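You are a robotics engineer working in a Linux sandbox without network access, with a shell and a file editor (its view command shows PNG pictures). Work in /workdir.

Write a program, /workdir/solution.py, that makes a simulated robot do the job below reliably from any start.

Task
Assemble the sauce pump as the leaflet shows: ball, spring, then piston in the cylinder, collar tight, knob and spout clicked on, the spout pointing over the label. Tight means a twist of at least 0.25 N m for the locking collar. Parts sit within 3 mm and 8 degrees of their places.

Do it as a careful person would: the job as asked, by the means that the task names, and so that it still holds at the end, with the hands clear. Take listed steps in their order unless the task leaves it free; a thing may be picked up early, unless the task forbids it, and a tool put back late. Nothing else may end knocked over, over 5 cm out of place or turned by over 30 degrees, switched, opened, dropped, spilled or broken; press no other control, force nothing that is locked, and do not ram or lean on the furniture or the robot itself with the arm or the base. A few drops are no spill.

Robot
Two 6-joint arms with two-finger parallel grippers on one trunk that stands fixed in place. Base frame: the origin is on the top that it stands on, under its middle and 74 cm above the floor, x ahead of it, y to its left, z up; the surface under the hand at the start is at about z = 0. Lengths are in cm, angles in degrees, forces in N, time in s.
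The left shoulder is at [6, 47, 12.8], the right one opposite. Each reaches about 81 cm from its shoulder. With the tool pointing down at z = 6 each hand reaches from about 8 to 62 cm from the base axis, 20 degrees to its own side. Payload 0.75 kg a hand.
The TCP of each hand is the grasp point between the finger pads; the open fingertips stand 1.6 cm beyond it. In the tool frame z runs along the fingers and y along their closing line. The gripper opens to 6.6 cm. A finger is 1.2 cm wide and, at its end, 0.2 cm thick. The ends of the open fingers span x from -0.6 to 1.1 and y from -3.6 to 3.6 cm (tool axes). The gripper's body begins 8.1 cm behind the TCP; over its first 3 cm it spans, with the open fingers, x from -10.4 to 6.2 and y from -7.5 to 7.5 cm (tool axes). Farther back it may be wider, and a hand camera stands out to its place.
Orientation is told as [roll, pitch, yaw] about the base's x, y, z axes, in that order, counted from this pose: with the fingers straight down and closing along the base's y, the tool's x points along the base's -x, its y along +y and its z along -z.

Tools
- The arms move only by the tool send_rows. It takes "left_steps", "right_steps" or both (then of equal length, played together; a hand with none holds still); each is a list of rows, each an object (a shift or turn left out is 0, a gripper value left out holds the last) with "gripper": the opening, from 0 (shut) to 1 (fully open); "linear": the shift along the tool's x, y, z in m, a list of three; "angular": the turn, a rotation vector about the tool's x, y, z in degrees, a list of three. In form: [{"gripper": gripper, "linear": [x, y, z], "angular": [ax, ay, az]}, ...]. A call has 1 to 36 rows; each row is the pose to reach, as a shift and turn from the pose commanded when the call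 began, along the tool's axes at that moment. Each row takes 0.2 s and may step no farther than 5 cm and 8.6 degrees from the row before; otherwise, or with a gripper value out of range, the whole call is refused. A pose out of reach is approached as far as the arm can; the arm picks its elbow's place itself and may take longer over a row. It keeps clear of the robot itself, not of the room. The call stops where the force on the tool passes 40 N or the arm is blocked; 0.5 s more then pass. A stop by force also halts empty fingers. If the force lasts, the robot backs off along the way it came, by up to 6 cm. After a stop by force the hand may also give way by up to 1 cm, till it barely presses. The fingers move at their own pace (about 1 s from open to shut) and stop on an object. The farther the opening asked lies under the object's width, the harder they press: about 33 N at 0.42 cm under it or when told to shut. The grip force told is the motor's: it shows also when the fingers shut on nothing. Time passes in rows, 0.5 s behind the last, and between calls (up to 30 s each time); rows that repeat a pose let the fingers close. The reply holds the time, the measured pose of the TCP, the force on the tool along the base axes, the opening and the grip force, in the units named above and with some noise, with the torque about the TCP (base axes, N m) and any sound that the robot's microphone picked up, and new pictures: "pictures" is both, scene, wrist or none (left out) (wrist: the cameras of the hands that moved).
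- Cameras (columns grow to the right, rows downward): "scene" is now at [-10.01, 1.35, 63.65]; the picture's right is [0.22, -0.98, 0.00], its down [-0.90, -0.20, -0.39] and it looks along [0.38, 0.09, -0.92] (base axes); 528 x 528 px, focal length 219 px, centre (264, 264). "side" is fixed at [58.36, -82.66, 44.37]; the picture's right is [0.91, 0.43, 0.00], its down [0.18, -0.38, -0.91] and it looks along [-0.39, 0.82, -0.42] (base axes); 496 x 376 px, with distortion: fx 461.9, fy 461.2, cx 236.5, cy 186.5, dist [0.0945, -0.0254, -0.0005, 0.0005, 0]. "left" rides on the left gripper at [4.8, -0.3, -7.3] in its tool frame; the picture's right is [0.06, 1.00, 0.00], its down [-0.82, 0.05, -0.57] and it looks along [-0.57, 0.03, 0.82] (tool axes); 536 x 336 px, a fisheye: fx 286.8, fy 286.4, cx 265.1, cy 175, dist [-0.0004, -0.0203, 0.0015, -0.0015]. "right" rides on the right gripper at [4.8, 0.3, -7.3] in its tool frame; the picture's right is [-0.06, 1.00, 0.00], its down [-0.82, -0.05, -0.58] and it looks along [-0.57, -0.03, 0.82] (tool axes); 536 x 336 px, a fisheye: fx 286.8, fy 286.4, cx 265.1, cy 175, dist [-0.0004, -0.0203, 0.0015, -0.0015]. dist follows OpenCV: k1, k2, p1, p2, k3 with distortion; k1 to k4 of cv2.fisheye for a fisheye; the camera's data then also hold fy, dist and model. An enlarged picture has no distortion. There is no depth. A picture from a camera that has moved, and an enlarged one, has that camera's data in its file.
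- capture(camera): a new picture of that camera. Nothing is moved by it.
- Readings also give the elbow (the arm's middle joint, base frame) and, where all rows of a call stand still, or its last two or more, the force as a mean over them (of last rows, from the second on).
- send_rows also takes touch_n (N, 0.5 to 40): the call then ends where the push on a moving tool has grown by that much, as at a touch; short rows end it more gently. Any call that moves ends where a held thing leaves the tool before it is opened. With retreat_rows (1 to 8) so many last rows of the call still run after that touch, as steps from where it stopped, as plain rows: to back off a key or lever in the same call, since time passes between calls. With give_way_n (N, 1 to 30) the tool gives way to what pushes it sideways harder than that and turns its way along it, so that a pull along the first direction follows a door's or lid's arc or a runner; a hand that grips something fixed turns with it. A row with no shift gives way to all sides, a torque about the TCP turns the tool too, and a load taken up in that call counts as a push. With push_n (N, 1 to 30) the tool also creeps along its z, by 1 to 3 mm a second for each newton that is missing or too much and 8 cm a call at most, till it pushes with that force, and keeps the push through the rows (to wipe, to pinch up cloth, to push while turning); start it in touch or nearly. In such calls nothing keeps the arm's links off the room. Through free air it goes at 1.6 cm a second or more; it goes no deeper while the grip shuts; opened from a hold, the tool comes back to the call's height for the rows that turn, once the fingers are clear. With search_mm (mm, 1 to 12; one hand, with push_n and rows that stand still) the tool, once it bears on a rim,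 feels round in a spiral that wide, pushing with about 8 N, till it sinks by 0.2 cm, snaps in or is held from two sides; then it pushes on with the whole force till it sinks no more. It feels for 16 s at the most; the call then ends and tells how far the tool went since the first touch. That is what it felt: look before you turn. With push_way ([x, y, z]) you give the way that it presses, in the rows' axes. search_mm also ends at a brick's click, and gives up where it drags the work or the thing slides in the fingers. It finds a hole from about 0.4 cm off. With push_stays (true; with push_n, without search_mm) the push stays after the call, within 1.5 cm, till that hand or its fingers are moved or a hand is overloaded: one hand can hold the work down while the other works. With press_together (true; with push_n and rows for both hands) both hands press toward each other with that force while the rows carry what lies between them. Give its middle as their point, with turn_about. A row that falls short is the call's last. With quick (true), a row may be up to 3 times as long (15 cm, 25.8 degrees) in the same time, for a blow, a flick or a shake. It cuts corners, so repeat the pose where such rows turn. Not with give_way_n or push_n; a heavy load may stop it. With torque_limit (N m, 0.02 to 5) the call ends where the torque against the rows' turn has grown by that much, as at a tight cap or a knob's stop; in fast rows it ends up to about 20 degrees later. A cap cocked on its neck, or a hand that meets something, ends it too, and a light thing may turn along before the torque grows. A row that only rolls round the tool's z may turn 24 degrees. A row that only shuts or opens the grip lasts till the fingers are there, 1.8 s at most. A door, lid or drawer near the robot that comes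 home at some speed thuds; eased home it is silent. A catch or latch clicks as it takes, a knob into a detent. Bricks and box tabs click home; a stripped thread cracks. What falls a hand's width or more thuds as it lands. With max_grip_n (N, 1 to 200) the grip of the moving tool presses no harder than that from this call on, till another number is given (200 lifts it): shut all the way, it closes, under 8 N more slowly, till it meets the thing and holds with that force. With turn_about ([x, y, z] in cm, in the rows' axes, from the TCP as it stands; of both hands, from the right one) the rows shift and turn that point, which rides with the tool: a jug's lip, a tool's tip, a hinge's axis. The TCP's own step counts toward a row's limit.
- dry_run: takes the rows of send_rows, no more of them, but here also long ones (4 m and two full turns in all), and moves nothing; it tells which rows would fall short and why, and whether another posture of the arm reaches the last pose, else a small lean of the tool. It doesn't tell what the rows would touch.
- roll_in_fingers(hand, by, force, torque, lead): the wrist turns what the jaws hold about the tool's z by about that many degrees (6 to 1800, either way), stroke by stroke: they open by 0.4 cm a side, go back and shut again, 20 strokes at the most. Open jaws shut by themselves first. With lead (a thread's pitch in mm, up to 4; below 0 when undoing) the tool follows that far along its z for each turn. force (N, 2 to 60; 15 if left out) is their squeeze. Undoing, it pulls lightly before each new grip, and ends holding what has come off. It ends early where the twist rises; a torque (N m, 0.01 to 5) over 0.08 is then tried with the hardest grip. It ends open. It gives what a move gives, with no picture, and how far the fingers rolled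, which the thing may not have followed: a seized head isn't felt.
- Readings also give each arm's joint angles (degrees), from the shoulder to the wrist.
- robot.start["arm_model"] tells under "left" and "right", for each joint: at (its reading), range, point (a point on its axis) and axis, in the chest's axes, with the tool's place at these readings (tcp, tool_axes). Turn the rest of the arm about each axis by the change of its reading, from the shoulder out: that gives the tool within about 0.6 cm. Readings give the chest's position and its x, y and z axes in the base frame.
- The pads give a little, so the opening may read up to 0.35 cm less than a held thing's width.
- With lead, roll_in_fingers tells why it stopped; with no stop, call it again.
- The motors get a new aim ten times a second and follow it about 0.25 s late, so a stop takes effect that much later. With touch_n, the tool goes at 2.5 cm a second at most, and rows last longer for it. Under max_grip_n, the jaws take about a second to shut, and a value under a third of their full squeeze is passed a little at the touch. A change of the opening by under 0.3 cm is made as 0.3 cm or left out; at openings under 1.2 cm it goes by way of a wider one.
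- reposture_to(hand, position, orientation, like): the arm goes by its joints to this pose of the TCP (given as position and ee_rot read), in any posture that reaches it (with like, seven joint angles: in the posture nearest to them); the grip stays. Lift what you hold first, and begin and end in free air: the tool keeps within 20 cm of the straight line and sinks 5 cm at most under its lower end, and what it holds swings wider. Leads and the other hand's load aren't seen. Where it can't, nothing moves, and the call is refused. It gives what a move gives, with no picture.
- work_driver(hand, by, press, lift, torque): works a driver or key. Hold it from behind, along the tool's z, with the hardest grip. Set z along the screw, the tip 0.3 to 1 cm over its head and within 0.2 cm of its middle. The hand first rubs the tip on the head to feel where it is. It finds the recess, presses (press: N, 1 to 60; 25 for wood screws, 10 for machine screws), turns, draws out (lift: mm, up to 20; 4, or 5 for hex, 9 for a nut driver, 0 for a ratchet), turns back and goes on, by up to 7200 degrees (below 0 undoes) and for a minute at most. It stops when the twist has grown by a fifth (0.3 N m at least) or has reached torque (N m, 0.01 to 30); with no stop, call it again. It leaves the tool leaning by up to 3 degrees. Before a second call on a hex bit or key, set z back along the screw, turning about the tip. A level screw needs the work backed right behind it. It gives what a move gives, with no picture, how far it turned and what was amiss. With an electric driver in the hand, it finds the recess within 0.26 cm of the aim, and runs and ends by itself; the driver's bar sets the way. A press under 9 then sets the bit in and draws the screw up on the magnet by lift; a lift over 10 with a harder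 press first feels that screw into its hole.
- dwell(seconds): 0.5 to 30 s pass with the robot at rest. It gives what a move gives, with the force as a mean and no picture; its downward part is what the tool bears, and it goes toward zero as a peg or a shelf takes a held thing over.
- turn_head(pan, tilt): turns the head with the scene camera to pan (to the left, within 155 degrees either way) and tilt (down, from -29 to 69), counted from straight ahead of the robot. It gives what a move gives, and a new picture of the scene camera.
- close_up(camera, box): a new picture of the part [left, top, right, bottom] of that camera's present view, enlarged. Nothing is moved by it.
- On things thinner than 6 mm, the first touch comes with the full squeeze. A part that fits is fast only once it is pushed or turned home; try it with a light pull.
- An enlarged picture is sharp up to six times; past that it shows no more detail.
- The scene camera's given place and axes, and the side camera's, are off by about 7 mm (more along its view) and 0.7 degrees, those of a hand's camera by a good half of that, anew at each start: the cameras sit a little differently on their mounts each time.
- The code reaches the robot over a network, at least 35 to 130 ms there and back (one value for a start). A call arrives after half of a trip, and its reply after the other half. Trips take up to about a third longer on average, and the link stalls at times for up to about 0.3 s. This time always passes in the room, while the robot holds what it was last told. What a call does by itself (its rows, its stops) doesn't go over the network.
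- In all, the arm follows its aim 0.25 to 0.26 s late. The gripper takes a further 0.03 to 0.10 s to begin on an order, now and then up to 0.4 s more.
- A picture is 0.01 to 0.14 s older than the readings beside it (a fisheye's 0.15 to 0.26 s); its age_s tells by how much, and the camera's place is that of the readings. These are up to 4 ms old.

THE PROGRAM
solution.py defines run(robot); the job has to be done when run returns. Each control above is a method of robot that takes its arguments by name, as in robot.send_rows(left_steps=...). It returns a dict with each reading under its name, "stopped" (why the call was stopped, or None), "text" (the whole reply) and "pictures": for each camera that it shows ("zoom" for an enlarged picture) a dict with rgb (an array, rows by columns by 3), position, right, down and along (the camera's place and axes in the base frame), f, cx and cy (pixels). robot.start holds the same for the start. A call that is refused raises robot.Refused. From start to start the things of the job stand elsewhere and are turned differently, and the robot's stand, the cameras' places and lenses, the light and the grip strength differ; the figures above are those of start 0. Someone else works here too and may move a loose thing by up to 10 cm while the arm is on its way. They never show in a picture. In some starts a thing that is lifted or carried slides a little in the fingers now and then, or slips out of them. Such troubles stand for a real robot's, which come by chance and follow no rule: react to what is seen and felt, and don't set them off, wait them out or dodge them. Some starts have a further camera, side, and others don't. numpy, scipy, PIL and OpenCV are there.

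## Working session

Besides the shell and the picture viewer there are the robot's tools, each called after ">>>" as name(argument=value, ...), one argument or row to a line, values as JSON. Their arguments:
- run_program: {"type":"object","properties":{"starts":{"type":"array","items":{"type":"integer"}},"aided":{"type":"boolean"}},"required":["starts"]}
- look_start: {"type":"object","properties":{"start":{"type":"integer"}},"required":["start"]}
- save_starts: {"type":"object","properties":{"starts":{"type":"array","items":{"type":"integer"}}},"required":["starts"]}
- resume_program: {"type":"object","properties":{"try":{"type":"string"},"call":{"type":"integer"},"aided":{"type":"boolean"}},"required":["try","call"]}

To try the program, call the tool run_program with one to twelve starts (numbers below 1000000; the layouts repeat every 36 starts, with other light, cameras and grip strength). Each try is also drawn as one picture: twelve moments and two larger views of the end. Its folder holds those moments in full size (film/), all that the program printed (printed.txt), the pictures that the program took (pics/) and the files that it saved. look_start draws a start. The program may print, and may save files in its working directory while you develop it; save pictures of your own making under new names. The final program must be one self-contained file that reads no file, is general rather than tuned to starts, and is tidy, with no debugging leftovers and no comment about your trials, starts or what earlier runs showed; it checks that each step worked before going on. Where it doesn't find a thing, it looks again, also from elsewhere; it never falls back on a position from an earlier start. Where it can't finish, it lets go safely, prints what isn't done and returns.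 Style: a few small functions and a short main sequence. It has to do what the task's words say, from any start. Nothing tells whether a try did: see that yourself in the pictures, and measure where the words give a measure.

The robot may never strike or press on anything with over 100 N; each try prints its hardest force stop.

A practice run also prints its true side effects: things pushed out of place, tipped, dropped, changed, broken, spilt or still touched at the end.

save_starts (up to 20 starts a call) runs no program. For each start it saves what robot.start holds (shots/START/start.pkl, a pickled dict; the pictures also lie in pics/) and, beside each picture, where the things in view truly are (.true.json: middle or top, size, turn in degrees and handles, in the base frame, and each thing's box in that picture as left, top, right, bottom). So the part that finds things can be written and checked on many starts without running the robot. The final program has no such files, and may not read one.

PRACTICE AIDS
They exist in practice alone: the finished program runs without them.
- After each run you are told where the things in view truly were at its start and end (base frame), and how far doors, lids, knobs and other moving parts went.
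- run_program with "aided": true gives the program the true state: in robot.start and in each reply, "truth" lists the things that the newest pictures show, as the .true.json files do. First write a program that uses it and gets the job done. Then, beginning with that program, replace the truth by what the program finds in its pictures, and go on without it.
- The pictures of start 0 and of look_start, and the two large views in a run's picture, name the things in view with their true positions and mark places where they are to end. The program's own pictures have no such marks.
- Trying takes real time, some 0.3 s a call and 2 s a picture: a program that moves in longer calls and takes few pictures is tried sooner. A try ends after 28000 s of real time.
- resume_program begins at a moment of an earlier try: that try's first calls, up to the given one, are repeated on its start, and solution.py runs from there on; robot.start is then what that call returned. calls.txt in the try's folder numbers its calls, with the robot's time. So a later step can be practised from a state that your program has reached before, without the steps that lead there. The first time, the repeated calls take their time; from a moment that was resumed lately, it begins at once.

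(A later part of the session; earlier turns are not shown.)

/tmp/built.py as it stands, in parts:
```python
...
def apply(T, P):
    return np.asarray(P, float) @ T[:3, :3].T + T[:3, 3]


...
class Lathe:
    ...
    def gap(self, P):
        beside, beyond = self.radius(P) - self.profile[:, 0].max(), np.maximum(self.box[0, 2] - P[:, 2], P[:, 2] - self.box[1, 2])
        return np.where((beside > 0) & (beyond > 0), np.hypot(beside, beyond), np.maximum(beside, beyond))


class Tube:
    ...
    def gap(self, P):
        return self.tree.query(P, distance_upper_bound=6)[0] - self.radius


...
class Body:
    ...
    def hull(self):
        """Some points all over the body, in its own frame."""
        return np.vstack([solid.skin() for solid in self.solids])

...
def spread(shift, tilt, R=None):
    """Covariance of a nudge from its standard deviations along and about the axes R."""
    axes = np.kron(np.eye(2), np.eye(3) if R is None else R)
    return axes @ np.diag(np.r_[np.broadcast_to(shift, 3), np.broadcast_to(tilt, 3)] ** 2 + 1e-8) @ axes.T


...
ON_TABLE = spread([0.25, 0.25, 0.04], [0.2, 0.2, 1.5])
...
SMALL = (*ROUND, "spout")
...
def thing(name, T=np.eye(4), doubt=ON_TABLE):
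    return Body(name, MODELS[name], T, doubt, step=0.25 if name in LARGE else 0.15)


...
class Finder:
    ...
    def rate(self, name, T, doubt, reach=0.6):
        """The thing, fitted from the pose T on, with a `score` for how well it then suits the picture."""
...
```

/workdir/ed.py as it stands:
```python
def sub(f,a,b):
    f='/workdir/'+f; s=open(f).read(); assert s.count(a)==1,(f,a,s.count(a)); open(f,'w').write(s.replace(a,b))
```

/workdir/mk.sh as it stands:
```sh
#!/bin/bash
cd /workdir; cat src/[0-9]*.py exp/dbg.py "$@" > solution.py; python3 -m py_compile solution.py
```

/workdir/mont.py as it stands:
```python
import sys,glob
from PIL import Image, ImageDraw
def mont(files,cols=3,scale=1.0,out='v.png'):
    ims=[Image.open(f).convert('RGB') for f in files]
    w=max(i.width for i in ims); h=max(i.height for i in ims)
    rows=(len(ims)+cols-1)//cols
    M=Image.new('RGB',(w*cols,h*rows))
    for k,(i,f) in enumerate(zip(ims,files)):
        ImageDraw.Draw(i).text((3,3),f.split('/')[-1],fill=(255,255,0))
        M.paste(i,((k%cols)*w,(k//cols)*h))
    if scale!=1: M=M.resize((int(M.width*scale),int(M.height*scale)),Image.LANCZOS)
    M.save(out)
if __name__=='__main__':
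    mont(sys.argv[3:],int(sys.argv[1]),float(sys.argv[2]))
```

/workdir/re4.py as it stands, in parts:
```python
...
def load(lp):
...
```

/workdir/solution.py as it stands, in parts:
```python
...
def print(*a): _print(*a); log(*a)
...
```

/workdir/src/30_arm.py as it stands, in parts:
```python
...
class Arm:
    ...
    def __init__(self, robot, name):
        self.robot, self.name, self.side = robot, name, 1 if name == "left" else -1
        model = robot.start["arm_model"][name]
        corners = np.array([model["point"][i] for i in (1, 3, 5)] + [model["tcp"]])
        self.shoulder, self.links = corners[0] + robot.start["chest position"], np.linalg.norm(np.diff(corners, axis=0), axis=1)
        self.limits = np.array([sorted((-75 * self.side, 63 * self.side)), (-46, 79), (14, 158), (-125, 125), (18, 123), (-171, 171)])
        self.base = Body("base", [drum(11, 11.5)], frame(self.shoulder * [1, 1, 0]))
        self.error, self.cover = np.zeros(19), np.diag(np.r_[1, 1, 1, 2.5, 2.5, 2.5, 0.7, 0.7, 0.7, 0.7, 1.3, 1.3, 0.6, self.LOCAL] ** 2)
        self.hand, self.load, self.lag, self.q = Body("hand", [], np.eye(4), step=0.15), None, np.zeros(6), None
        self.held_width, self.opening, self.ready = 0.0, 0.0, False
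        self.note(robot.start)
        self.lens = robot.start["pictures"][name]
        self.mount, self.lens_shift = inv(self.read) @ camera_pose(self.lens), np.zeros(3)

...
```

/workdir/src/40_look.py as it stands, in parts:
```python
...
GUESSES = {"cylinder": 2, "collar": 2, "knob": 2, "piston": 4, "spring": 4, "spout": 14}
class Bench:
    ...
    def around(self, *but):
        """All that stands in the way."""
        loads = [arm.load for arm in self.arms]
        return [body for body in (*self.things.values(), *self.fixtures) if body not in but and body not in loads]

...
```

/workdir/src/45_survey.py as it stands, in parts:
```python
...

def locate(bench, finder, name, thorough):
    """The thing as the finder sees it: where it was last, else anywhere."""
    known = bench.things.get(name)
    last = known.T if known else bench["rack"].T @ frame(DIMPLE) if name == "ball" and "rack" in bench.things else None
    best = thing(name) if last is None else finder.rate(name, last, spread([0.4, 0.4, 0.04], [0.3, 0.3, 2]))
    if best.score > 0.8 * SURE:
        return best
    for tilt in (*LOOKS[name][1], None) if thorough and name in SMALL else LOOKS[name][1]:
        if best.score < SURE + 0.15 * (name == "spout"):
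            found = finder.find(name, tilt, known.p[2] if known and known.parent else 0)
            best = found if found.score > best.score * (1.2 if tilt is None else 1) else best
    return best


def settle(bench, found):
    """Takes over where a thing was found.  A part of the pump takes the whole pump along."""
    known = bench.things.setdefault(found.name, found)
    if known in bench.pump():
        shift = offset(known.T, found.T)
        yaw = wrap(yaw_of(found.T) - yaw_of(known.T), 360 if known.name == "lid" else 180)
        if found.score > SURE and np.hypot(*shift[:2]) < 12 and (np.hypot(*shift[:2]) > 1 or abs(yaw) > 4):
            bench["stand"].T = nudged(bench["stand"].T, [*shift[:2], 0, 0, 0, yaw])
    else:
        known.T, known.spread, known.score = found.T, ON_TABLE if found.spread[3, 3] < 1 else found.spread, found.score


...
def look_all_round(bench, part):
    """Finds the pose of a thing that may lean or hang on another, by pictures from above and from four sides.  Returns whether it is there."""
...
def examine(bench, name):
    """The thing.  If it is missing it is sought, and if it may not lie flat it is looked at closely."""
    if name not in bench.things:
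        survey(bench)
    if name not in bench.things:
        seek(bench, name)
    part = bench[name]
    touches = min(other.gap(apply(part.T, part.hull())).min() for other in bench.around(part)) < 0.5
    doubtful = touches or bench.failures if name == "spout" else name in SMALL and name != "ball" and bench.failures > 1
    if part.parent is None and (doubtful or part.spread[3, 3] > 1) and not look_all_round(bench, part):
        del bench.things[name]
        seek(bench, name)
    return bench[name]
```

```bash
cd /workdir && cat > e_.py <<'EOF'
from ed import sub
f='src/45_survey.py'
sub(f,'''    best = thing(name) if last is None else finder.rate(name, last, spread([0.4, 0.4, 0.04], [0.3, 0.3, 2]))
''','''    best = thing(name) if last is None else finder.rate(name, last, known.spread if known and leans(known) else spread([0.4, 0.4, 0.04], [0.3, 0.3, 2]))
''')
sub(f,'''            best = found if found.score > best.score * (1.2 if tilt is None else 1) else best
''','''            odds = 1 if tilt is not None else 1.2 if touches(found, finder.known, 1.5) else 1.8
            best = found if found.score > odds * best.score else best
''')
sub(f,'''def locate(bench''','''def leans(body):
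    """Whether the loose thing was found in a pose in which it does not rest on the bare table."""
    return body.parent is None and body.spread[3, 3] > 1


def touches(body, others, within):
    return min(other.gap(apply(body.T, body.hull())).min() for other in others) < within


def locate(bench''')
sub(f,'ON_TABLE if found.spread[3, 3] < 1 else found.spread','found.spread if leans(found) else ON_TABLE')
sub(f,'''    touches = min(other.gap(apply(part.T, part.hull())).min() for other in bench.around(part)) < 0.5
    doubtful = touches or bench.failures if name == "spout" else name in SMALL and name != "ball" and bench.failures > 1
    if part.parent is None and (doubtful or part.spread[3, 3] > 1) and not look_all_round(bench, part):
''','''    doubtful = bench.failures or touches(part, bench.around(part), 0.5) if name == "spout" else name in GUESSES and bench.failures > 1
    if (leans(part) or doubtful and part.parent is None) and not look_all_round(bench, part):
''')
sub('src/30_arm.py','(14, 158)','(21, 158)')
EOF
python3 e_.py; cat feas.py | head -40; cat fake.py | head -50
```

```text
from fake import *
def one(s):
    b=true_bench(s); t0=time.process_time(); sh,bl=plan_shift(b); p0=b['stand'].p.copy(); o=''
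    if len(bl):
        lane=Body('lane',[Block(np.vstack([b['stand'].corners(),b['stand'].corners()+sh]))],np.eye(4))
        for p in bl:
            c,arm,g,route,seq=best_grip(b,p,to_table(b,p,avoid=[lane])); o+=f'[{p.name} {c:.0f}]'
            if arm: p.T=seq
    b['stand'].T=frame(sh)@b['stand'].T
    o=f'{s:2d} st{p0[:2].round()} shift{sh[:2].round()} {o} | '
    for n in SEATS:
        p=b[n]; x=''
        for k in range(3):
            c,arm,g,route,seq=plan(b,p)
            if arm is None: x+='STUCK'; break
            x+=f'{arm.name[0]}{c:.0f}w{g[1]:.0f}t{angle((p.T@g[0])[:3,2],-UP):.0f}{route[0]}>'
            if route=='hand':
                arm.load=p; old=p.local; p.local=inv(g[0])
                try: T=plan_meeting(b,arm,seq); x+=f'({arm.strain(T):.0f},{b.partner(arm).strain(T@p.local@seq):.0f})'
                except Trouble: x+='NOMEET'
                arm.load=None; p.local=old
            if route!='table': break
            p.T=seq
        if k or c>10: o+=f'{n[:3]} {x} '
        p.parent=b[SEATS[n][0]]; p.T=seats(b,n)[0]
    return o+f'{time.process_time()-t0:.0f}s'
if __name__=='__main__':
    from multiprocessing import Pool
    print({n:[len(g[0]) for g in GRIPS[n]+SPARE_GRIPS.get(n,[])] for n in GRIPS})
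    for o in Pool(2).imap(one,[int(a) for a in sys.argv[1:]] or range(36)): print(o,flush=True)
# offline stand-in for the robot: serves a saved mosaic, for testing survey() and the planners
from dev import *
import dev, tr, time
HALF=dict(stand=4.25,jar=4.3,lid=1.55,cylinder=5.4,ball=0.8,spring=2.4,piston=3.9,collar=1.4,knob=1.35,leaflet=13.2)
class Fake:
    Refused=RuntimeError
    def __init__(s,start,d=None): s.start=pickle.load(open(f'/workdir/shots/{start%36}/start.pkl','rb')); s.d=d; s.k=0
    def dec(s,p): return dict(p,rgb=cv2.imdecode(p['rgb'],1))
    def turn_head(s,**k): return dict(pictures=dict(scene=s.dec(s.d['scene'])))
    def close_up(s,**k): s.k+=1; return dict(pictures=dict(zoom=s.dec(s.d['tiles'][(s.k-1)%8])))
def parked(start,d=None):
    b=Bench(Fake(start,d))
    for a in b.arms: a.place(a.chain(np.array([25.0*a.side,-10,95,0,95,0]))[2])
    return b
def truths(s): return {NAMES[k]:t for k,t in tr.truth(s%36).items() if k in NAMES}
def true_bench(s):
    b=parked(s); odd=pickle.load(open('/workdir/odd.pkl','rb')) if os.path.exists('/workdir/odd.pkl') else {}
    for n,t in truths(s).items():
        c=np.array(t['centre'],float)
        if n=='spout': R=turn(z=t['yaw']+180)@turn(y=-t['tilt']); T=frame(c-R@[0,-2.9,3.25],R); T=odd.get(s%36,raised(T,-apply(T,thing(n).hull())[:,2].min()))
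        else: T=frame(c*[1,1,0]+(2*UP if n=='ball' else 0),turn(z=t['yaw']))
        b.things[n]=thing(n,T)
        if n=='ball': b.things['rack']=thing('rack',frame(c*[1,1,0]+[0,0.5,0],turn(z=-90)))
    return b
```

```bash
cd /workdir && time OMP_NUM_THREADS=1 python3 feas.py 2>&1 | cut -c1-230
```

```text
{'jar': [22, 22, 22, 22], 'lid': [312], 'cylinder': [456, 336], 'ball': [360], 'spring': [456, 432], 'piston': [456, 432], 'collar': [360, 432], 'knob': [360, 432], 'spout': [3, 508, 162, 272, 255, 18, 24]}
 0 st[ 37. -12.] shift[0. 0.]  | spo r30w2t3t>l12w2t13h>(0,0) 14s
 1 st[29. -4.] shift[0. 0.]  | spo r36w2t23t>l13w2t3h>(0,0) 15s
 2 st[19. -5.] shift[6. 0.]  | spo r33w1t7t>l13w2t23h>(0,0) 14s
 3 st[27. -7.] shift[0. 0.]  | spo r31w1t22t>l12w2t13h>(0,0) 14s
 4 st[ 12. -26.] shift[ 3. -1.]  | spo r30w2t3t>l12w2t3h>(0,0) 13s
 5 st[22.  5.] shift[3. 1.]  | spo r22w1t47h>(0,1) 8s
 6 st[23. 10.] shift[0. 0.]  | spo r14w2t13h>(0,0) 5s
 7 st[20. -3.] shift[0. 0.]  | spo r33w1t7t>l12w2t13h>(0,0) 9s
 8 st[ 19. -10.] shift[0. 0.]  | 4s
 9 st[22. -1.] shift[0. 0.]  | spo r12w2t3h>(0,1) 4s
10 st[ 17. -20.] shift[0. 0.]  | jar r11w0t40s> lid l12w4t60s> spo l16w2t23h>(0,0) 3s
11 st[30. -7.] shift[0. 0.]  | spo r37w1t7t>l12w2t13h>(0,0) 9s
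12 st[19. -4.] shift[0. 0.]  | spo r14w2t13h>(0,0) 4s
13 st[15.  1.] shift[7. 4.]  | spo r16w2t7h>(1,0) 5s
14 st[18. -8.] shift[0. 0.]  | spo r32w2t7t>l13w2t13h>(0,0) 9s
15 st[18. -1.] shift[3. 0.]  | spo r21w1t8h>(0,0) 5s
16 st[ 37. -11.] shift[0. 0.]  | spo r38w1t10t>l14w2t3h>(0,0) 9s
17 st[35. -9.] shift[0. 0.]  | spo r39w1t36t>l12w2t3h>(0,0) 9s
18 st[15.  1.] shift[ 4. 12.] [lid 1] | spo r14w2t3h>(1,0) 4s
19 st[48.  2.] shift[-12.  10.] [knob 2] | spo r13w2t3h>(0,0) 5s
20 st[25. -6.] shift[0. 0.]  | spo r19w1t7h>(0,0) 4s
21 st[21. 31.] shift[  3. -16.] [jar 0] | spo r15w1t8h>(0,0) 4s
22 st[24. 12.] shift[0. 0.]  | spo r19w1t8h>(0,0) 4s
23 st[29.  9.] shift[0. 0.]  | spo r14w2t13h>(0,0) 4s
24 st[20. -3.] shift[0. 0.]  | spo r12w2t3h>(0,0) 5s
25 st[22.  8.] shift[0. 0.]  | spo r17w2t3h>(0,0) 4s
26 st[27. 12.] shift[0. 0.]  | spo r18w1t7h>(0,1) 4s
27 st[19. 26.] shift[ 1. -8.]  | spo r13w2t3h>(0,0) 4s
28 st[35. 10.] shift[0. 0.]  | spo r15w2t13h>(1,0) 4s
29 st[24. -0.] shift[0. 0.]  | spo r42w1t45t>l13w2t13h>(0,0) 12s
30 st[24. -2.] shift[0. 0.]  | spo r18w2t3h>(0,0) 5s
31 st[17. -7.] shift[6. 0.]  | spo r33w1t22t>l12w2t13h>(0,0) 10s
32 st[22. -7.] shift[0. 0.]  | spo r32w2t7t>l12w2t13h>(0,0) 10s
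33 st[ 36. -12.] shift[0. 0.]  | spo r31w2t3t>l12w2t13h>(0,0) 10s
34 st[23.  2.] shift[0. 0.]  | spo r14w2t3h>(0,0) 5s
35 st[42.  9.] shift[-3.  3.]  | spo r15w2t13h>(0,0) 4s
real	2m13.570s
user	4m6.375s
sys	0m8.874s
```

```bash
cd /workdir && cat src/[0-9]*.py > solution.py && python3 -m pyflakes solution.py 2>&1 | head; python3 -c "import solution" && wc solution.py
```

```text
python3.13: No module named pyflakes
  2008  13113 100595 solution.py
```

>>> run_program(
  starts=[70,71,84,85,86,87,88,89,90,91,92,93],
)

```text
start 70: the program ran to its end; ended at 898 s after 574 calls; force stops 0; side effects: none; picture: runs/051_start70/film.png
truly, at the start (base frame, cm): sauce pump stand middle [23.0, 2.2, 4.3], turned -86.0 degrees; sauce jar middle [42.8, 6.0, 4.3], turned 78.0 degrees; pump lid middle [29.4, 33.9, 1.6], turned 103.0 degrees; pump cylinder middle [12.8, -30.8, 5.4], turned 60.0 degrees; valve ball middle [28.5, -23.0, 2.8], turned -90.0 degrees; pump spring middle [24.2, -27.9, 2.4], turned -55.0 degrees; pump piston middle [36.6, -31.4, 3.9], turned -125.0 degrees; locking collar middle [36.5, 19.1, 1.4], turned 28.0 degrees; plunger knob middle [42.7, 33.3, 1.4], turned -105.0 degrees; pump spout middle [38.3, -22.1, 0.9], turned 93.0 degrees; leaflet middle [61.1, -24.0, 13.3], turned -89.0 degrees
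truly, at the end (base frame, cm): sauce pump stand middle [23.0, 2.2, 4.3], turned -86.0 degrees; sauce jar middle [23.1, 2.2, 5.7], turned 92.0 degrees; pump lid middle [23.1, 2.2, 10.9], turned -89.0 degrees; pump cylinder middle [24.9, 2.3, 8.2], turned -28.0 degrees; valve ball middle [24.9, 2.3, 4.0], turned -15.0 degrees; pump spring middle [24.9, 2.2, 7.6], turned 18.0 degrees; pump piston middle [25.0, 2.3, 13.9], turned -52.0 degrees; locking collar middle [24.9, 2.3, 12.8], turned -6.0 degrees; plunger knob middle [25.0, 2.4, 18.1], turned 153.0 degrees; pump spout middle [16.6, 2.1, 13.5], turned -88.0 degrees
The pump is assembled.

start 71: the program ran to its end; ended at 1239 s after 704 calls; force stops 0; side effects: none; picture: runs/051_start71/film.png
truly, at the start (base frame, cm): sauce pump stand middle [42.2, 8.6, 4.3], turned 87.0 degrees; sauce jar middle [20.6, 10.3, 4.3], turned 72.0 degrees; pump lid middle [23.2, 39.1, 1.6], turned -109.0 degrees; pump cylinder middle [34.9, -38.4, 5.4], turned 164.0 degrees; valve ball middle [28.5, -28.0, 2.8], turned -90.0 degrees; pump spring middle [12.4, -16.0, 2.4], turned 158.0 degrees; pump piston middle [9.5, -22.7, 3.9], turned 94.0 degrees; locking collar middle [54.5, 30.0, 1.4], turned -85.0 degrees; plunger knob middle [27.0, 25.6, 1.4], turned -64.0 degrees; pump spout middle [32.2, -45.7, 0.9], turned 136.0 degrees; leaflet middle [53.6, -36.7, 13.3], turned -87.0 degrees
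truly, at the end (base frame, cm): sauce pump stand middle [39.3, 11.6, 4.3], turned 84.0 degrees; sauce jar middle [39.2, 11.5, 5.7], turned 82.0 degrees; pump lid middle [39.2, 11.4, 10.9], turned 82.0 degrees; pump cylinder middle [37.4, 11.7, 8.2], turned 162.0 degrees; pump spring middle [37.4, 11.6, 7.6], turned 53.0 degrees; pump piston middle [37.4, 11.8, 13.9], turned -3.0 degrees; locking collar middle [37.4, 11.7, 12.8], turned -131.0 degrees; plunger knob middle [37.4, 11.8, 18.1], turned -11.0 degrees; pump spout middle [45.7, 10.7, 13.5], turned 85.0 degrees; tined rotor middle [31.0, 85.5, 6.1], turned -90.0 degrees
Trouble: the spout is not where it was.
The pump is assembled.

start 84: the program ran to its end; ended at 1029 s after 635 calls; force stops 0; side effects: none; picture: runs/051_start84/film.png
truly, at the start (base frame, cm): sauce pump stand middle [19.3, -4.4, 4.3], turned 126.0 degrees; sauce jar middle [37.0, -11.9, 4.3], turned -162.0 degrees; pump lid middle [23.5, 14.9, 1.6], turned 98.0 degrees; pump cylinder middle [18.8, -41.4, 5.4], turned -7.0 degrees; valve ball middle [28.5, -28.0, 2.8], turned -90.0 degrees; pump spring middle [38.4, -37.3, 2.4], turned -109.0 degrees; pump piston middle [11.4, -25.4, 3.9], turned -60.0 degrees; locking collar middle [12.9, 29.2, 1.4], turned -103.0 degrees; plunger knob middle [49.1, 26.9, 1.4], turned -178.0 degrees; pump spout middle [35.6, -50.8, 0.9], turned -142.0 degrees; leaflet middle [56.1, -24.3, 13.3], turned -89.0 degrees
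truly, at the end (base frame, cm): sauce pump stand middle [19.3, -4.4, 4.3], turned 126.0 degrees; sauce jar middle [19.4, -4.4, 5.7], turned -56.0 degrees; pump lid middle [19.4, -4.3, 10.9], turned 122.0 degrees; pump cylinder middle [17.9, -5.2, 8.2], turned -63.0 degrees; valve ball middle [17.9, -5.2, 4.0], turned 42.0 degrees; pump spring middle [17.9, -5.3, 7.6], turned 13.0 degrees; pump piston middle [18.0, -5.3, 13.9], turned -74.0 degrees; locking collar middle [17.9, -5.3, 12.8], turned -25.0 degrees; plunger knob middle [18.0, -5.3, 18.1], turned 126.0 degrees; pump spout middle [24.9, -0.7, 13.5], turned 125.0 degrees; tined rotor middle [31.0, 85.5, 6.1], turned -90.0 degrees
Trouble: the jar is not where it was.
The pump is assembled.

start 85: the program ran to its end; ended at 989 s after 605 calls; force stops 0; side effects: none; picture: runs/051_start85/film.png
truly, at the start (base frame, cm): sauce pump stand middle [14.8, 1.0, 4.3], turned 179.0 degrees; sauce jar middle [14.2, 19.4, 4.3], turned -72.0 degrees; pump lid middle [35.4, 16.9, 1.6], turned -64.0 degrees; pump cylinder middle [41.5, -0.8, 5.4], turned 30.0 degrees; valve ball middle [23.5, -23.0, 2.8], turned -90.0 degrees; pump spring middle [25.4, -5.4, 2.4], turned -15.0 degrees; pump piston middle [32.6, -34.3, 3.9], turned 91.0 degrees; locking collar middle [23.0, 37.2, 1.4], turned -75.0 degrees; plunger knob middle [38.8, 34.2, 1.4], turned 98.0 degrees; pump spout middle [31.6, -25.1, 0.9], turned -27.0 degrees; leaflet middle [52.1, -29.4, 13.3], turned -96.0 degrees
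truly, at the end (base frame, cm): sauce pump stand middle [21.6, 5.2, 4.3], turned 179.0 degrees; sauce jar middle [21.6, 5.1, 5.7], turned 177.0 degrees; pump lid middle [21.7, 5.1, 10.9], turned 175.0 degrees; pump cylinder middle [21.5, 3.3, 8.2], turned -8.0 degrees; valve ball middle [21.5, 3.3, 4.0], turned -41.0 degrees; pump spring middle [21.5, 3.4, 7.6], turned -8.0 degrees; pump piston middle [21.5, 3.4, 13.9], turned -140.0 degrees; locking collar middle [21.5, 3.3, 12.8], turned 163.0 degrees; plunger knob middle [21.5, 3.3, 18.1], turned -37.0 degrees; pump spout middle [22.0, 11.6, 13.5], turned 178.0 degrees; tined rotor middle [26.0, 90.5, 6.1], turned -90.0 degrees; leaflet middle [52.1, -29.4, 13.3], turned -96.0 degrees
The pump is assembled.

start 86: the program ran to its end; ended at 1357 s after 817 calls; force stops 0; side effects: none; picture: runs/051_start86/film.png
truly, at the start (base frame, cm): sauce pump stand middle [18.0, -8.0, 4.3], turned 2.0 degrees; sauce jar middle [28.4, 17.1, 4.3], turned 118.0 degrees; pump lid middle [53.1, 20.4, 1.6], turned 17.0 degrees; pump cylinder middle [33.9, -45.7, 5.4], turned -136.0 degrees; valve ball middle [28.5, -28.0, 2.8], turned -90.0 degrees; pump spring middle [35.2, -24.0, 2.4], turned 57.0 degrees; pump piston middle [11.1, -23.6, 3.9], turned 135.0 degrees; locking collar middle [21.4, 32.5, 1.4], turned 57.0 degrees; plunger knob middle [46.3, 35.9, 1.4], turned -7.0 degrees; pump spout middle [22.2, -23.9, 0.9], turned -16.0 degrees; leaflet middle [54.8, -26.1, 13.3], turned -99.0 degrees
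truly, at the end (base frame, cm): sauce pump stand middle [18.0, -8.0, 4.3], turned 2.0 degrees; sauce jar middle [18.0, -8.1, 5.7], turned 2.0 degrees; pump lid middle [18.1, -8.2, 10.9], turned 1.0 degrees; pump cylinder middle [18.1, -6.4, 8.2], turned 1.0 degrees; valve ball middle [18.1, -6.4, 4.0], turned 6.0 degrees; pump spring middle [18.0, -6.4, 7.6], turned -108.0 degrees; pump piston middle [18.1, -6.4, 13.9], turned 118.0 degrees; locking collar middle [18.0, -6.4, 12.8], turned 165.0 degrees; plunger knob middle [18.1, -6.4, 18.1], turned -171.0 degrees; pump spout middle [18.1, -14.7, 13.5], turned -1.0 degrees; tined rotor middle [31.0, 85.5, 6.1], turned -90.0 degrees; leaflet middle [54.8, -26.1, 13.3], turned -99.0 degrees
Trouble: the spring or the cylinder is not to be seen.
Trouble: the spring or the cylinder is not to be seen.
Trouble: the spring or the cylinder is not to be seen.
The pump is assembled.

start 87: the program ran to its end; ended at 1092 s after 653 calls; force stops 0; side effects: none; picture: runs/051_start87/film.png
truly, at the start (base frame, cm): sauce pump stand middle [18.0, -1.3, 4.3], turned -172.0 degrees; sauce jar middle [30.9, 16.1, 4.3], turned 178.0 degrees; pump lid middle [6.0, 17.4, 1.6], turned 116.0 degrees; pump cylinder middle [17.0, -39.9, 5.4], turned 14.0 degrees; valve ball middle [23.5, -23.0, 2.8], turned -90.0 degrees; pump spring middle [34.5, -5.7, 2.4], turned 95.0 degrees; pump piston middle [10.7, -16.3, 3.9], turned -125.0 degrees; locking collar middle [9.1, 34.0, 1.4], turned -13.0 degrees; plunger knob middle [46.2, 29.9, 1.4], turned -101.0 degrees; pump spout middle [16.2, -31.1, 0.9], turned 116.0 degrees; leaflet middle [52.9, -20.8, 13.3], turned -84.0 degrees
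truly, at the end (base frame, cm): sauce pump stand middle [20.9, -1.0, 4.3], turned -173.0 degrees; sauce jar middle [20.9, -1.1, 5.7], turned -175.0 degrees; pump lid middle [20.9, -1.2, 10.9], turned -176.0 degrees; pump cylinder middle [21.1, -3.0, 8.2], turned -69.0 degrees; valve ball middle [21.1, -3.0, 4.0], turned -76.0 degrees; pump spring middle [21.0, -3.0, 7.6], turned 92.0 degrees; pump piston middle [21.1, -3.0, 13.9], turned -165.0 degrees; locking collar middle [21.0, -3.0, 12.8], turned 88.0 degrees; plunger knob middle [21.1, -3.0, 18.1], turned -137.0 degrees; pump spout middle [20.4, 5.3, 13.5], turned -174.0 degrees
Trouble: the lid is not where it was.
The pump is assembled.

start 88: the program ran to its end; ended at 1139 s after 673 calls; force stops 0; side effects: none; picture: runs/051_start88/film.png
truly, at the start (base frame, cm): sauce pump stand middle [36.6, -10.9, 4.3], turned -28.0 degrees; sauce jar middle [39.8, 12.7, 4.3], turned -131.0 degrees; pump lid middle [15.2, 5.8, 1.6], turned 159.0 degrees; pump cylinder middle [19.3, -36.4, 5.4], turned 114.0 degrees; valve ball middle [28.5, -28.0, 2.8], turned -90.0 degrees; pump spring middle [12.3, -13.4, 2.4], turned 148.0 degrees; pump piston middle [36.6, -23.4, 3.9], turned 44.0 degrees; locking collar middle [22.8, 46.1, 1.4], turned -7.0 degrees; plunger knob middle [29.8, 31.5, 1.4], turned 103.0 degrees; pump spout middle [31.7, -37.7, 2.0], turned -19.0 degrees; leaflet middle [57.9, -32.8, 13.3], turned -95.0 degrees
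truly, at the end (base frame, cm): sauce pump stand middle [36.6, -10.8, 4.3], turned -30.0 degrees; sauce jar middle [36.6, -10.8, 5.7], turned 149.0 degrees; pump lid middle [36.6, -10.9, 10.9], turned -32.0 degrees; pump cylinder middle [37.6, -9.3, 8.2], turned 102.0 degrees; valve ball middle [37.6, -9.3, 4.0], turned -65.0 degrees; pump spring middle [37.5, -9.3, 7.6], turned 34.0 degrees; pump piston middle [37.5, -9.3, 13.9], turned 0.0 degrees; locking collar middle [37.6, -9.4, 12.8], turned -12.0 degrees; plunger knob middle [37.5, -9.3, 18.1], turned -1.0 degrees; pump spout middle [33.2, -16.5, 13.5], turned -31.0 degrees; tined rotor middle [31.0, 85.5, 6.1], turned -90.0 degrees; leaflet middle [57.9, -32.8, 13.3], turned -95.0 degrees
The pump is assembled.

start 89: the program ran to its end; ended at 1071 s after 639 calls; force stops 0; side effects: none; picture: runs/051_start89/film.png
truly, at the start (base frame, cm): sauce pump stand middle [35.0, -8.7, 4.3], turned -102.0 degrees; sauce jar middle [35.4, 9.1, 4.3], turned -69.0 degrees; pump lid middle [19.3, 27.9, 1.6], turned -91.0 degrees; pump cylinder middle [36.6, -28.8, 5.4], turned -122.0 degrees; valve ball middle [28.5, -28.0, 2.8], turned -90.0 degrees; pump spring middle [41.9, -42.9, 2.4], turned 20.0 degrees; pump piston middle [12.8, -19.6, 3.9], turned 162.0 degrees; locking collar middle [27.1, 46.4, 1.4], turned 118.0 degrees; plunger knob middle [50.5, 21.6, 1.4], turned -41.0 degrees; pump spout middle [22.9, -45.4, 0.9], turned -152.0 degrees; leaflet middle [58.8, -23.0, 13.3], turned -93.0 degrees
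truly, at the end (base frame, cm): sauce pump stand middle [35.0, -8.7, 4.3], turned -103.0 degrees; sauce jar middle [35.1, -8.7, 5.7], turned -104.0 degrees; pump lid middle [35.1, -8.7, 10.9], turned -106.0 degrees; pump cylinder middle [36.8, -9.2, 8.2], turned -106.0 degrees; valve ball middle [36.8, -9.2, 4.0], turned -89.0 degrees; pump spring middle [36.9, -9.2, 7.6], turned 49.0 degrees; pump piston middle [36.8, -9.2, 13.9], turned 68.0 degrees; locking collar middle [36.8, -9.2, 12.8], turned -37.0 degrees; plunger knob middle [36.7, -9.1, 18.1], turned -128.0 degrees; pump spout middle [28.8, -7.1, 13.5], turned -102.0 degrees; tined rotor middle [31.0, 85.5, 6.1], turned -90.0 degrees
The pump is assembled.

start 90: the program ran to its end; ended at 1125 s after 678 calls; force stops 0; side effects: none; picture: runs/051_start90/film.png
truly, at the start (base frame, cm): sauce pump stand middle [14.6, 0.7, 4.3], turned 172.0 degrees; sauce jar middle [46.0, 12.6, 4.3], turned -60.0 degrees; pump lid middle [26.4, 23.1, 1.6], turned 115.0 degrees; pump cylinder middle [25.6, -0.6, 5.4], turned -147.0 degrees; valve ball middle [28.5, -18.0, 2.8], turned -90.0 degrees; pump spring middle [16.2, -12.9, 2.4], turned -174.0 degrees; pump piston middle [35.4, -36.5, 3.9], turned 175.0 degrees; locking collar middle [41.5, 55.1, 1.4], turned -79.0 degrees; plunger knob middle [38.2, 38.9, 1.4], turned -101.0 degrees; pump spout middle [35.0, -10.0, 0.9], turned -148.0 degrees; leaflet middle [52.0, -23.3, 13.3], turned -88.0 degrees
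truly, at the end (base frame, cm): sauce pump stand middle [17.1, -15.1, 4.3], turned 172.0 degrees; sauce jar middle [17.2, -15.1, 5.7], turned 171.0 degrees; pump lid middle [17.2, -15.2, 10.9], turned 170.0 degrees; pump cylinder middle [16.9, -17.1, 8.2], turned -107.0 degrees; valve ball middle [16.9, -17.1, 4.0], turned -44.0 degrees; pump spring middle [16.9, -17.1, 7.6], turned 103.0 degrees; pump piston middle [17.0, -17.0, 13.9], turned -149.0 degrees; locking collar middle [16.9, -17.0, 12.8], turned -133.0 degrees; plunger knob middle [17.0, -17.0, 18.1], turned -109.0 degrees; pump spout middle [18.3, -8.8, 13.5], turned 171.0 degrees; tined rotor middle [31.0, 95.5, 6.1], turned -90.0 degrees
The pump is assembled.

start 91: the program ran to its end; ended at 1083 s after 660 calls; force stops 0; side effects: none; picture: runs/051_start91/film.png
truly, at the start (base frame, cm): sauce pump stand middle [48.3, 2.5, 4.3], turned 91.0 degrees; sauce jar middle [17.2, 0.0, 4.3], turned 119.0 degrees; pump lid middle [16.2, 32.6, 1.6], turned -25.0 degrees; pump cylinder middle [19.4, -44.8, 5.4], turned 3.0 degrees; valve ball middle [28.5, -28.0, 2.8], turned -90.0 degrees; pump spring middle [34.5, -19.3, 2.4], turned 11.0 degrees; pump piston middle [16.0, -37.9, 3.9], turned -172.0 degrees; locking collar middle [51.6, 39.1, 1.4], turned -93.0 degrees; plunger knob middle [34.6, 9.4, 1.4], turned 92.0 degrees; pump spout middle [36.2, -28.1, 0.9], turned -159.0 degrees; leaflet middle [55.4, -28.7, 13.3], turned -96.0 degrees
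truly, at the end (base frame, cm): sauce pump stand middle [35.3, 10.7, 4.3], turned 92.0 degrees; sauce jar middle [35.5, 10.7, 5.7], turned -90.0 degrees; pump lid middle [35.5, 10.7, 10.9], turned 89.0 degrees; pump cylinder middle [33.7, 10.7, 8.2], turned -105.0 degrees; valve ball middle [33.7, 10.7, 4.0], turned -120.0 degrees; pump spring middle [33.8, 10.7, 7.6], turned 75.0 degrees; pump piston middle [33.7, 10.6, 13.9], turned 49.0 degrees; locking collar middle [33.7, 10.7, 12.8], turned -120.0 degrees; plunger knob middle [33.7, 10.6, 18.1], turned 138.0 degrees; pump spout middle [42.0, 10.6, 13.5], turned 90.0 degrees; tined rotor middle [31.0, 85.5, 6.1], turned -90.0 degrees; leaflet middle [55.4, -28.7, 13.3], turned -96.0 degrees
Trouble: the lid or the jar is not to be seen.
The pump is assembled.

start 92: the program ran to its end; ended at 1086 s after 636 calls; force stops 0; side effects: none; picture: runs/051_start92/film.png
truly, at the start (base frame, cm): sauce pump stand middle [24.7, -5.8, 4.3], turned 142.0 degrees; sauce jar middle [47.0, 10.2, 4.3], turned -132.0 degrees; pump lid middle [20.5, 21.3, 1.6], turned 16.0 degrees; pump cylinder middle [38.1, -27.0, 5.4], turned 119.0 degrees; valve ball middle [28.5, -28.0, 2.8], turned -90.0 degrees; pump spring middle [41.2, -15.9, 2.4], turned 141.0 degrees; pump piston middle [35.9, -19.5, 3.9], turned 154.0 degrees; locking collar middle [40.8, 39.1, 1.4], turned -90.0 degrees; plunger knob middle [43.1, 30.7, 1.4], turned 177.0 degrees; pump spout middle [18.5, -38.4, 0.9], turned 91.0 degrees; leaflet middle [56.1, -37.3, 13.3], turned -89.0 degrees
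truly, at the end (base frame, cm): sauce pump stand middle [24.7, -5.8, 4.3], turned 142.0 degrees; sauce jar middle [24.7, -6.0, 5.7], turned 141.0 degrees; pump lid middle [24.7, -6.1, 10.9], turned 141.0 degrees; pump cylinder middle [23.6, -7.5, 8.2], turned 122.0 degrees; pump spring middle [23.6, -7.5, 7.6], turned 145.0 degrees; pump piston middle [23.6, -7.4, 13.9], turned -139.0 degrees; locking collar middle [23.6, -7.5, 12.8], turned -169.0 degrees; plunger knob middle [23.6, -7.4, 18.1], turned 48.0 degrees; pump spout middle [28.7, -1.0, 13.5], turned 143.0 degrees; tined rotor middle [31.0, 85.5, 6.1], turned -90.0 degrees; leaflet middle [56.1, -37.3, 13.3], turned -89.0 degrees
Trouble: the lid is not where it was.
The pump is assembled.

start 93: the program ran to its end; ended at 1049 s after 650 calls; force stops 0; side effects: none; picture: runs/051_start93/film.png
truly, at the start (base frame, cm): sauce pump stand middle [20.8, 30.9, 4.3], turned -40.0 degrees; sauce jar middle [20.9, 7.6, 4.3], turned -84.0 degrees; pump lid middle [48.0, 31.8, 1.6], turned 18.0 degrees; pump cylinder middle [15.2, -35.0, 5.4], turned -140.0 degrees; valve ball middle [28.5, -18.0, 2.8], turned -90.0 degrees; pump spring middle [17.5, -13.7, 2.4], turned 107.0 degrees; pump piston middle [32.5, -35.1, 3.9], turned -147.0 degrees; locking collar middle [32.1, 47.7, 1.4], turned -108.0 degrees; plunger knob middle [35.3, 37.4, 1.4], turned 93.0 degrees; pump spout middle [32.8, -8.1, 0.9], turned 46.0 degrees; leaflet middle [59.4, -19.7, 13.3], turned -94.0 degrees
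truly, at the end (base frame, cm): sauce pump stand middle [24.9, 11.6, 4.3], turned -40.0 degrees; sauce jar middle [24.9, 11.5, 5.7], turned 138.0 degrees; pump lid middle [24.9, 11.5, 10.9], turned -43.0 degrees; pump cylinder middle [26.2, 12.8, 8.2], turned 89.0 degrees; valve ball middle [26.2, 12.8, 4.0], turned -108.0 degrees; pump spring middle [26.1, 12.7, 7.6], turned 125.0 degrees; pump piston middle [26.1, 12.7, 13.9], turned -159.0 degrees; locking collar middle [26.1, 12.8, 12.8], turned -161.0 degrees; plunger knob middle [26.1, 12.8, 18.1], turned 84.0 degrees; pump spout middle [20.6, 6.6, 13.5], turned -41.0 degrees; tined rotor middle [31.0, 95.5, 6.1], turned -90.0 degrees
Trouble: the knob is not where it was.
The pump is assembled.
```

```bash
cd /workdir && mkdir -p keep && cp solution.py keep/solution_051.py && rm -rf keep/src_051 && cp -r src keep/src_051 && python3 - <<'EOF'
import glob,json,os,numpy as np
from mont import mont
out=[]
for s in (71,92):
    fs=[]
    for f in sorted(glob.glob(f'runs/051_start{s}/pics/*_zoom.json')):
        j=json.load(open(f))
        if j['along'][2]<-0.985 and 24<j['position'][2]<31 and j['f']>700: fs.append((f,np.round(j['position'],1),round(j['f'])))
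    print(s,fs); out+=[f[0][:-4]+'png' for f in fs][:4]
mont(out,4,0.5)
EOF
```

```text
71 []
92 []Traceback (most recent call last):
  File "<stdin>", line 10, in <module>
  File "/workdir/mont.py", line 5, in mont
    w=max(i.width for i in ims); h=max(i.height for i in ims)
ValueError: max() iterable argument is empty
```

View /workdir/v.png

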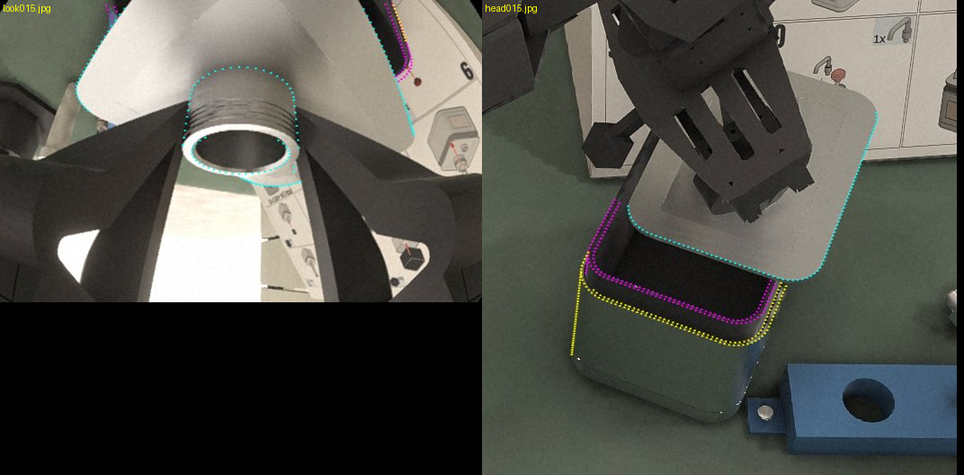

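View /workdir/runs/051_start92/film.png

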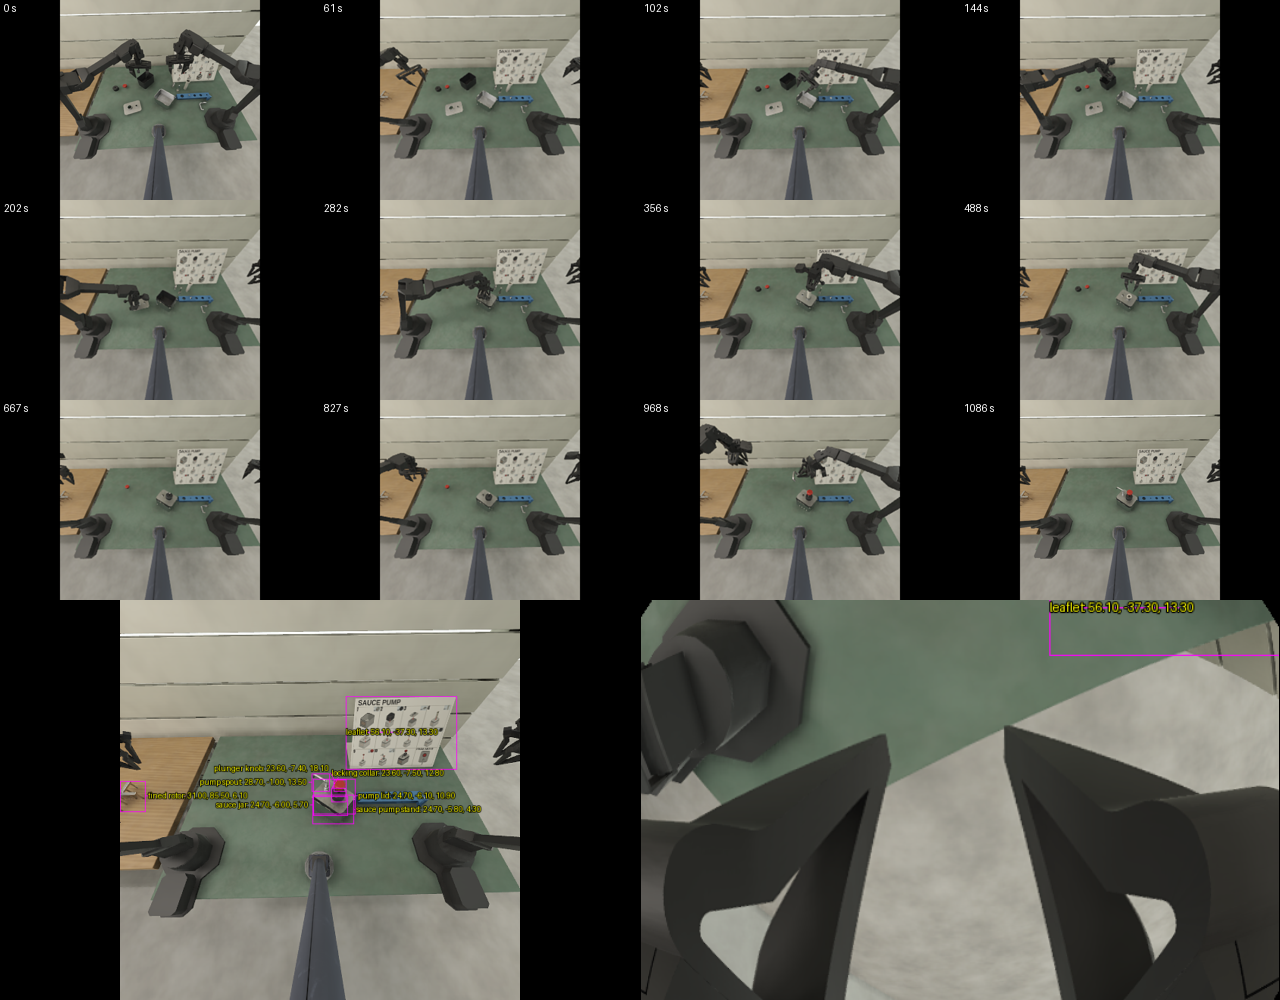

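```bash
cd /workdir && python3 - <<'EOF'
import glob,json,os,numpy as np
from mont import mont
out=[]
for s,c in ((71,(37.4,11.7)),(92,(23.6,-7.5))):
    fs=[]
    for f in sorted(glob.glob(f'runs/051_start{s}/pics/*_zoom.json')):
        j=json.load(open(f))
        if 'position' in j and np.hypot(*(np.array(j['position'][:2])-c))<4.5 and 24<j['position'][2]<33: fs.append((f,np.round(j['position'],1).tolist(),round(j['f'])))
    print(s,fs); out+=[f[0][:-4]+'png' for f in fs][:4]
mont(out,4,0.55)
EOF
```

```text
71 [('runs/051_start71/pics/302_zoom.json', [37.1, 12.1, 27.4], 1261), ('runs/051_start71/pics/304_zoom.json', [37.9, 11.7, 27.3], 1341), ('runs/051_start71/pics/368_zoom.json', [37.1, 12.0, 27.2], 1273), ('runs/051_start71/pics/371_zoom.json', [38.0, 11.8, 27.2], 1355), ('runs/051_start71/pics/731_zoom.json', [38.4, 13.2, 26.8], 386), ('runs/051_start71/pics/738_zoom.json', [39.7, 11.4, 26.9], 512), ('runs/051_start71/pics/748_zoom.json', [38.9, 13.6, 24.4], 501)]
92 [('runs/051_start92/pics/292_zoom.json', [21.9, -11.3, 25.9], 821), ('runs/051_start92/pics/299_zoom.json', [21.7, -11.6, 24.4], 1252), ('runs/051_start92/pics/309_zoom.json', [24.1, -7.6, 27.9], 1384), ('runs/051_start92/pics/328_zoom.json', [21.1, -11.0, 28.8], 711), ('runs/051_start92/pics/336_zoom.json', [21.3, -11.0, 26.9], 944), ('runs/051_start92/pics/354_zoom.json', [24.3, -7.5, 28.1], 1389), ('runs/051_start92/pics/357_zoom.json', [23.2, -7.8, 28.1], 1455), ('runs/051_start92/pics/665_zoom.json', [26.4, -4.4, 27.6], 508), ('runs/051_start92/pics/675_zoom.json', [26.6, -4.3, 25.5], 512)]
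```

View /workdir/v.png

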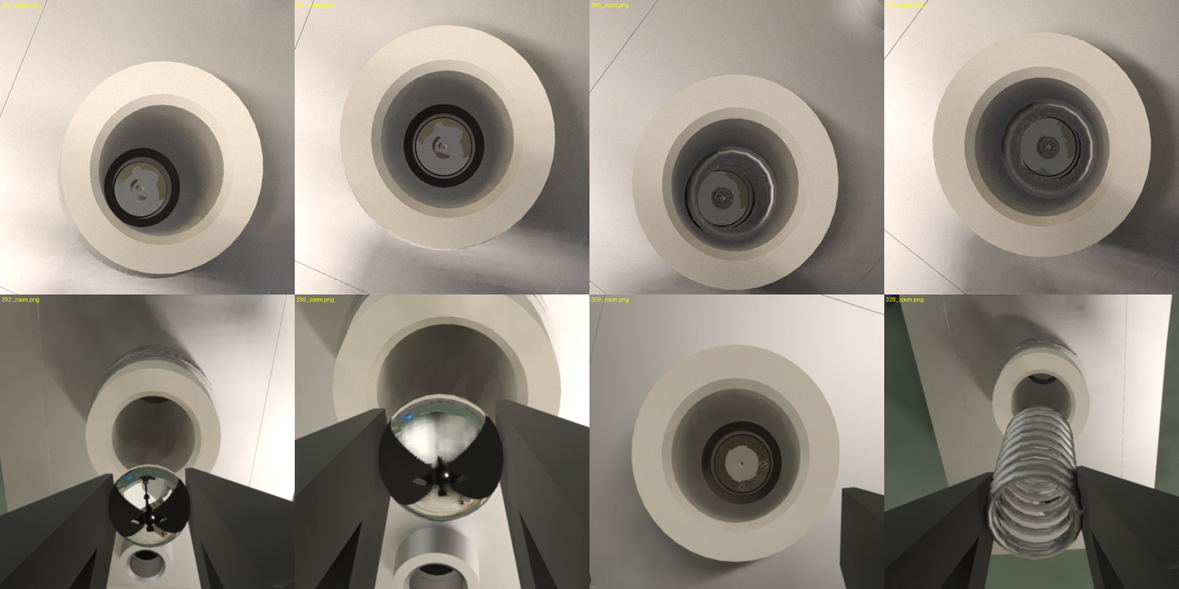

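```bash
cd /workdir && ./mk.sh && echo ok
```

```text
ok
```

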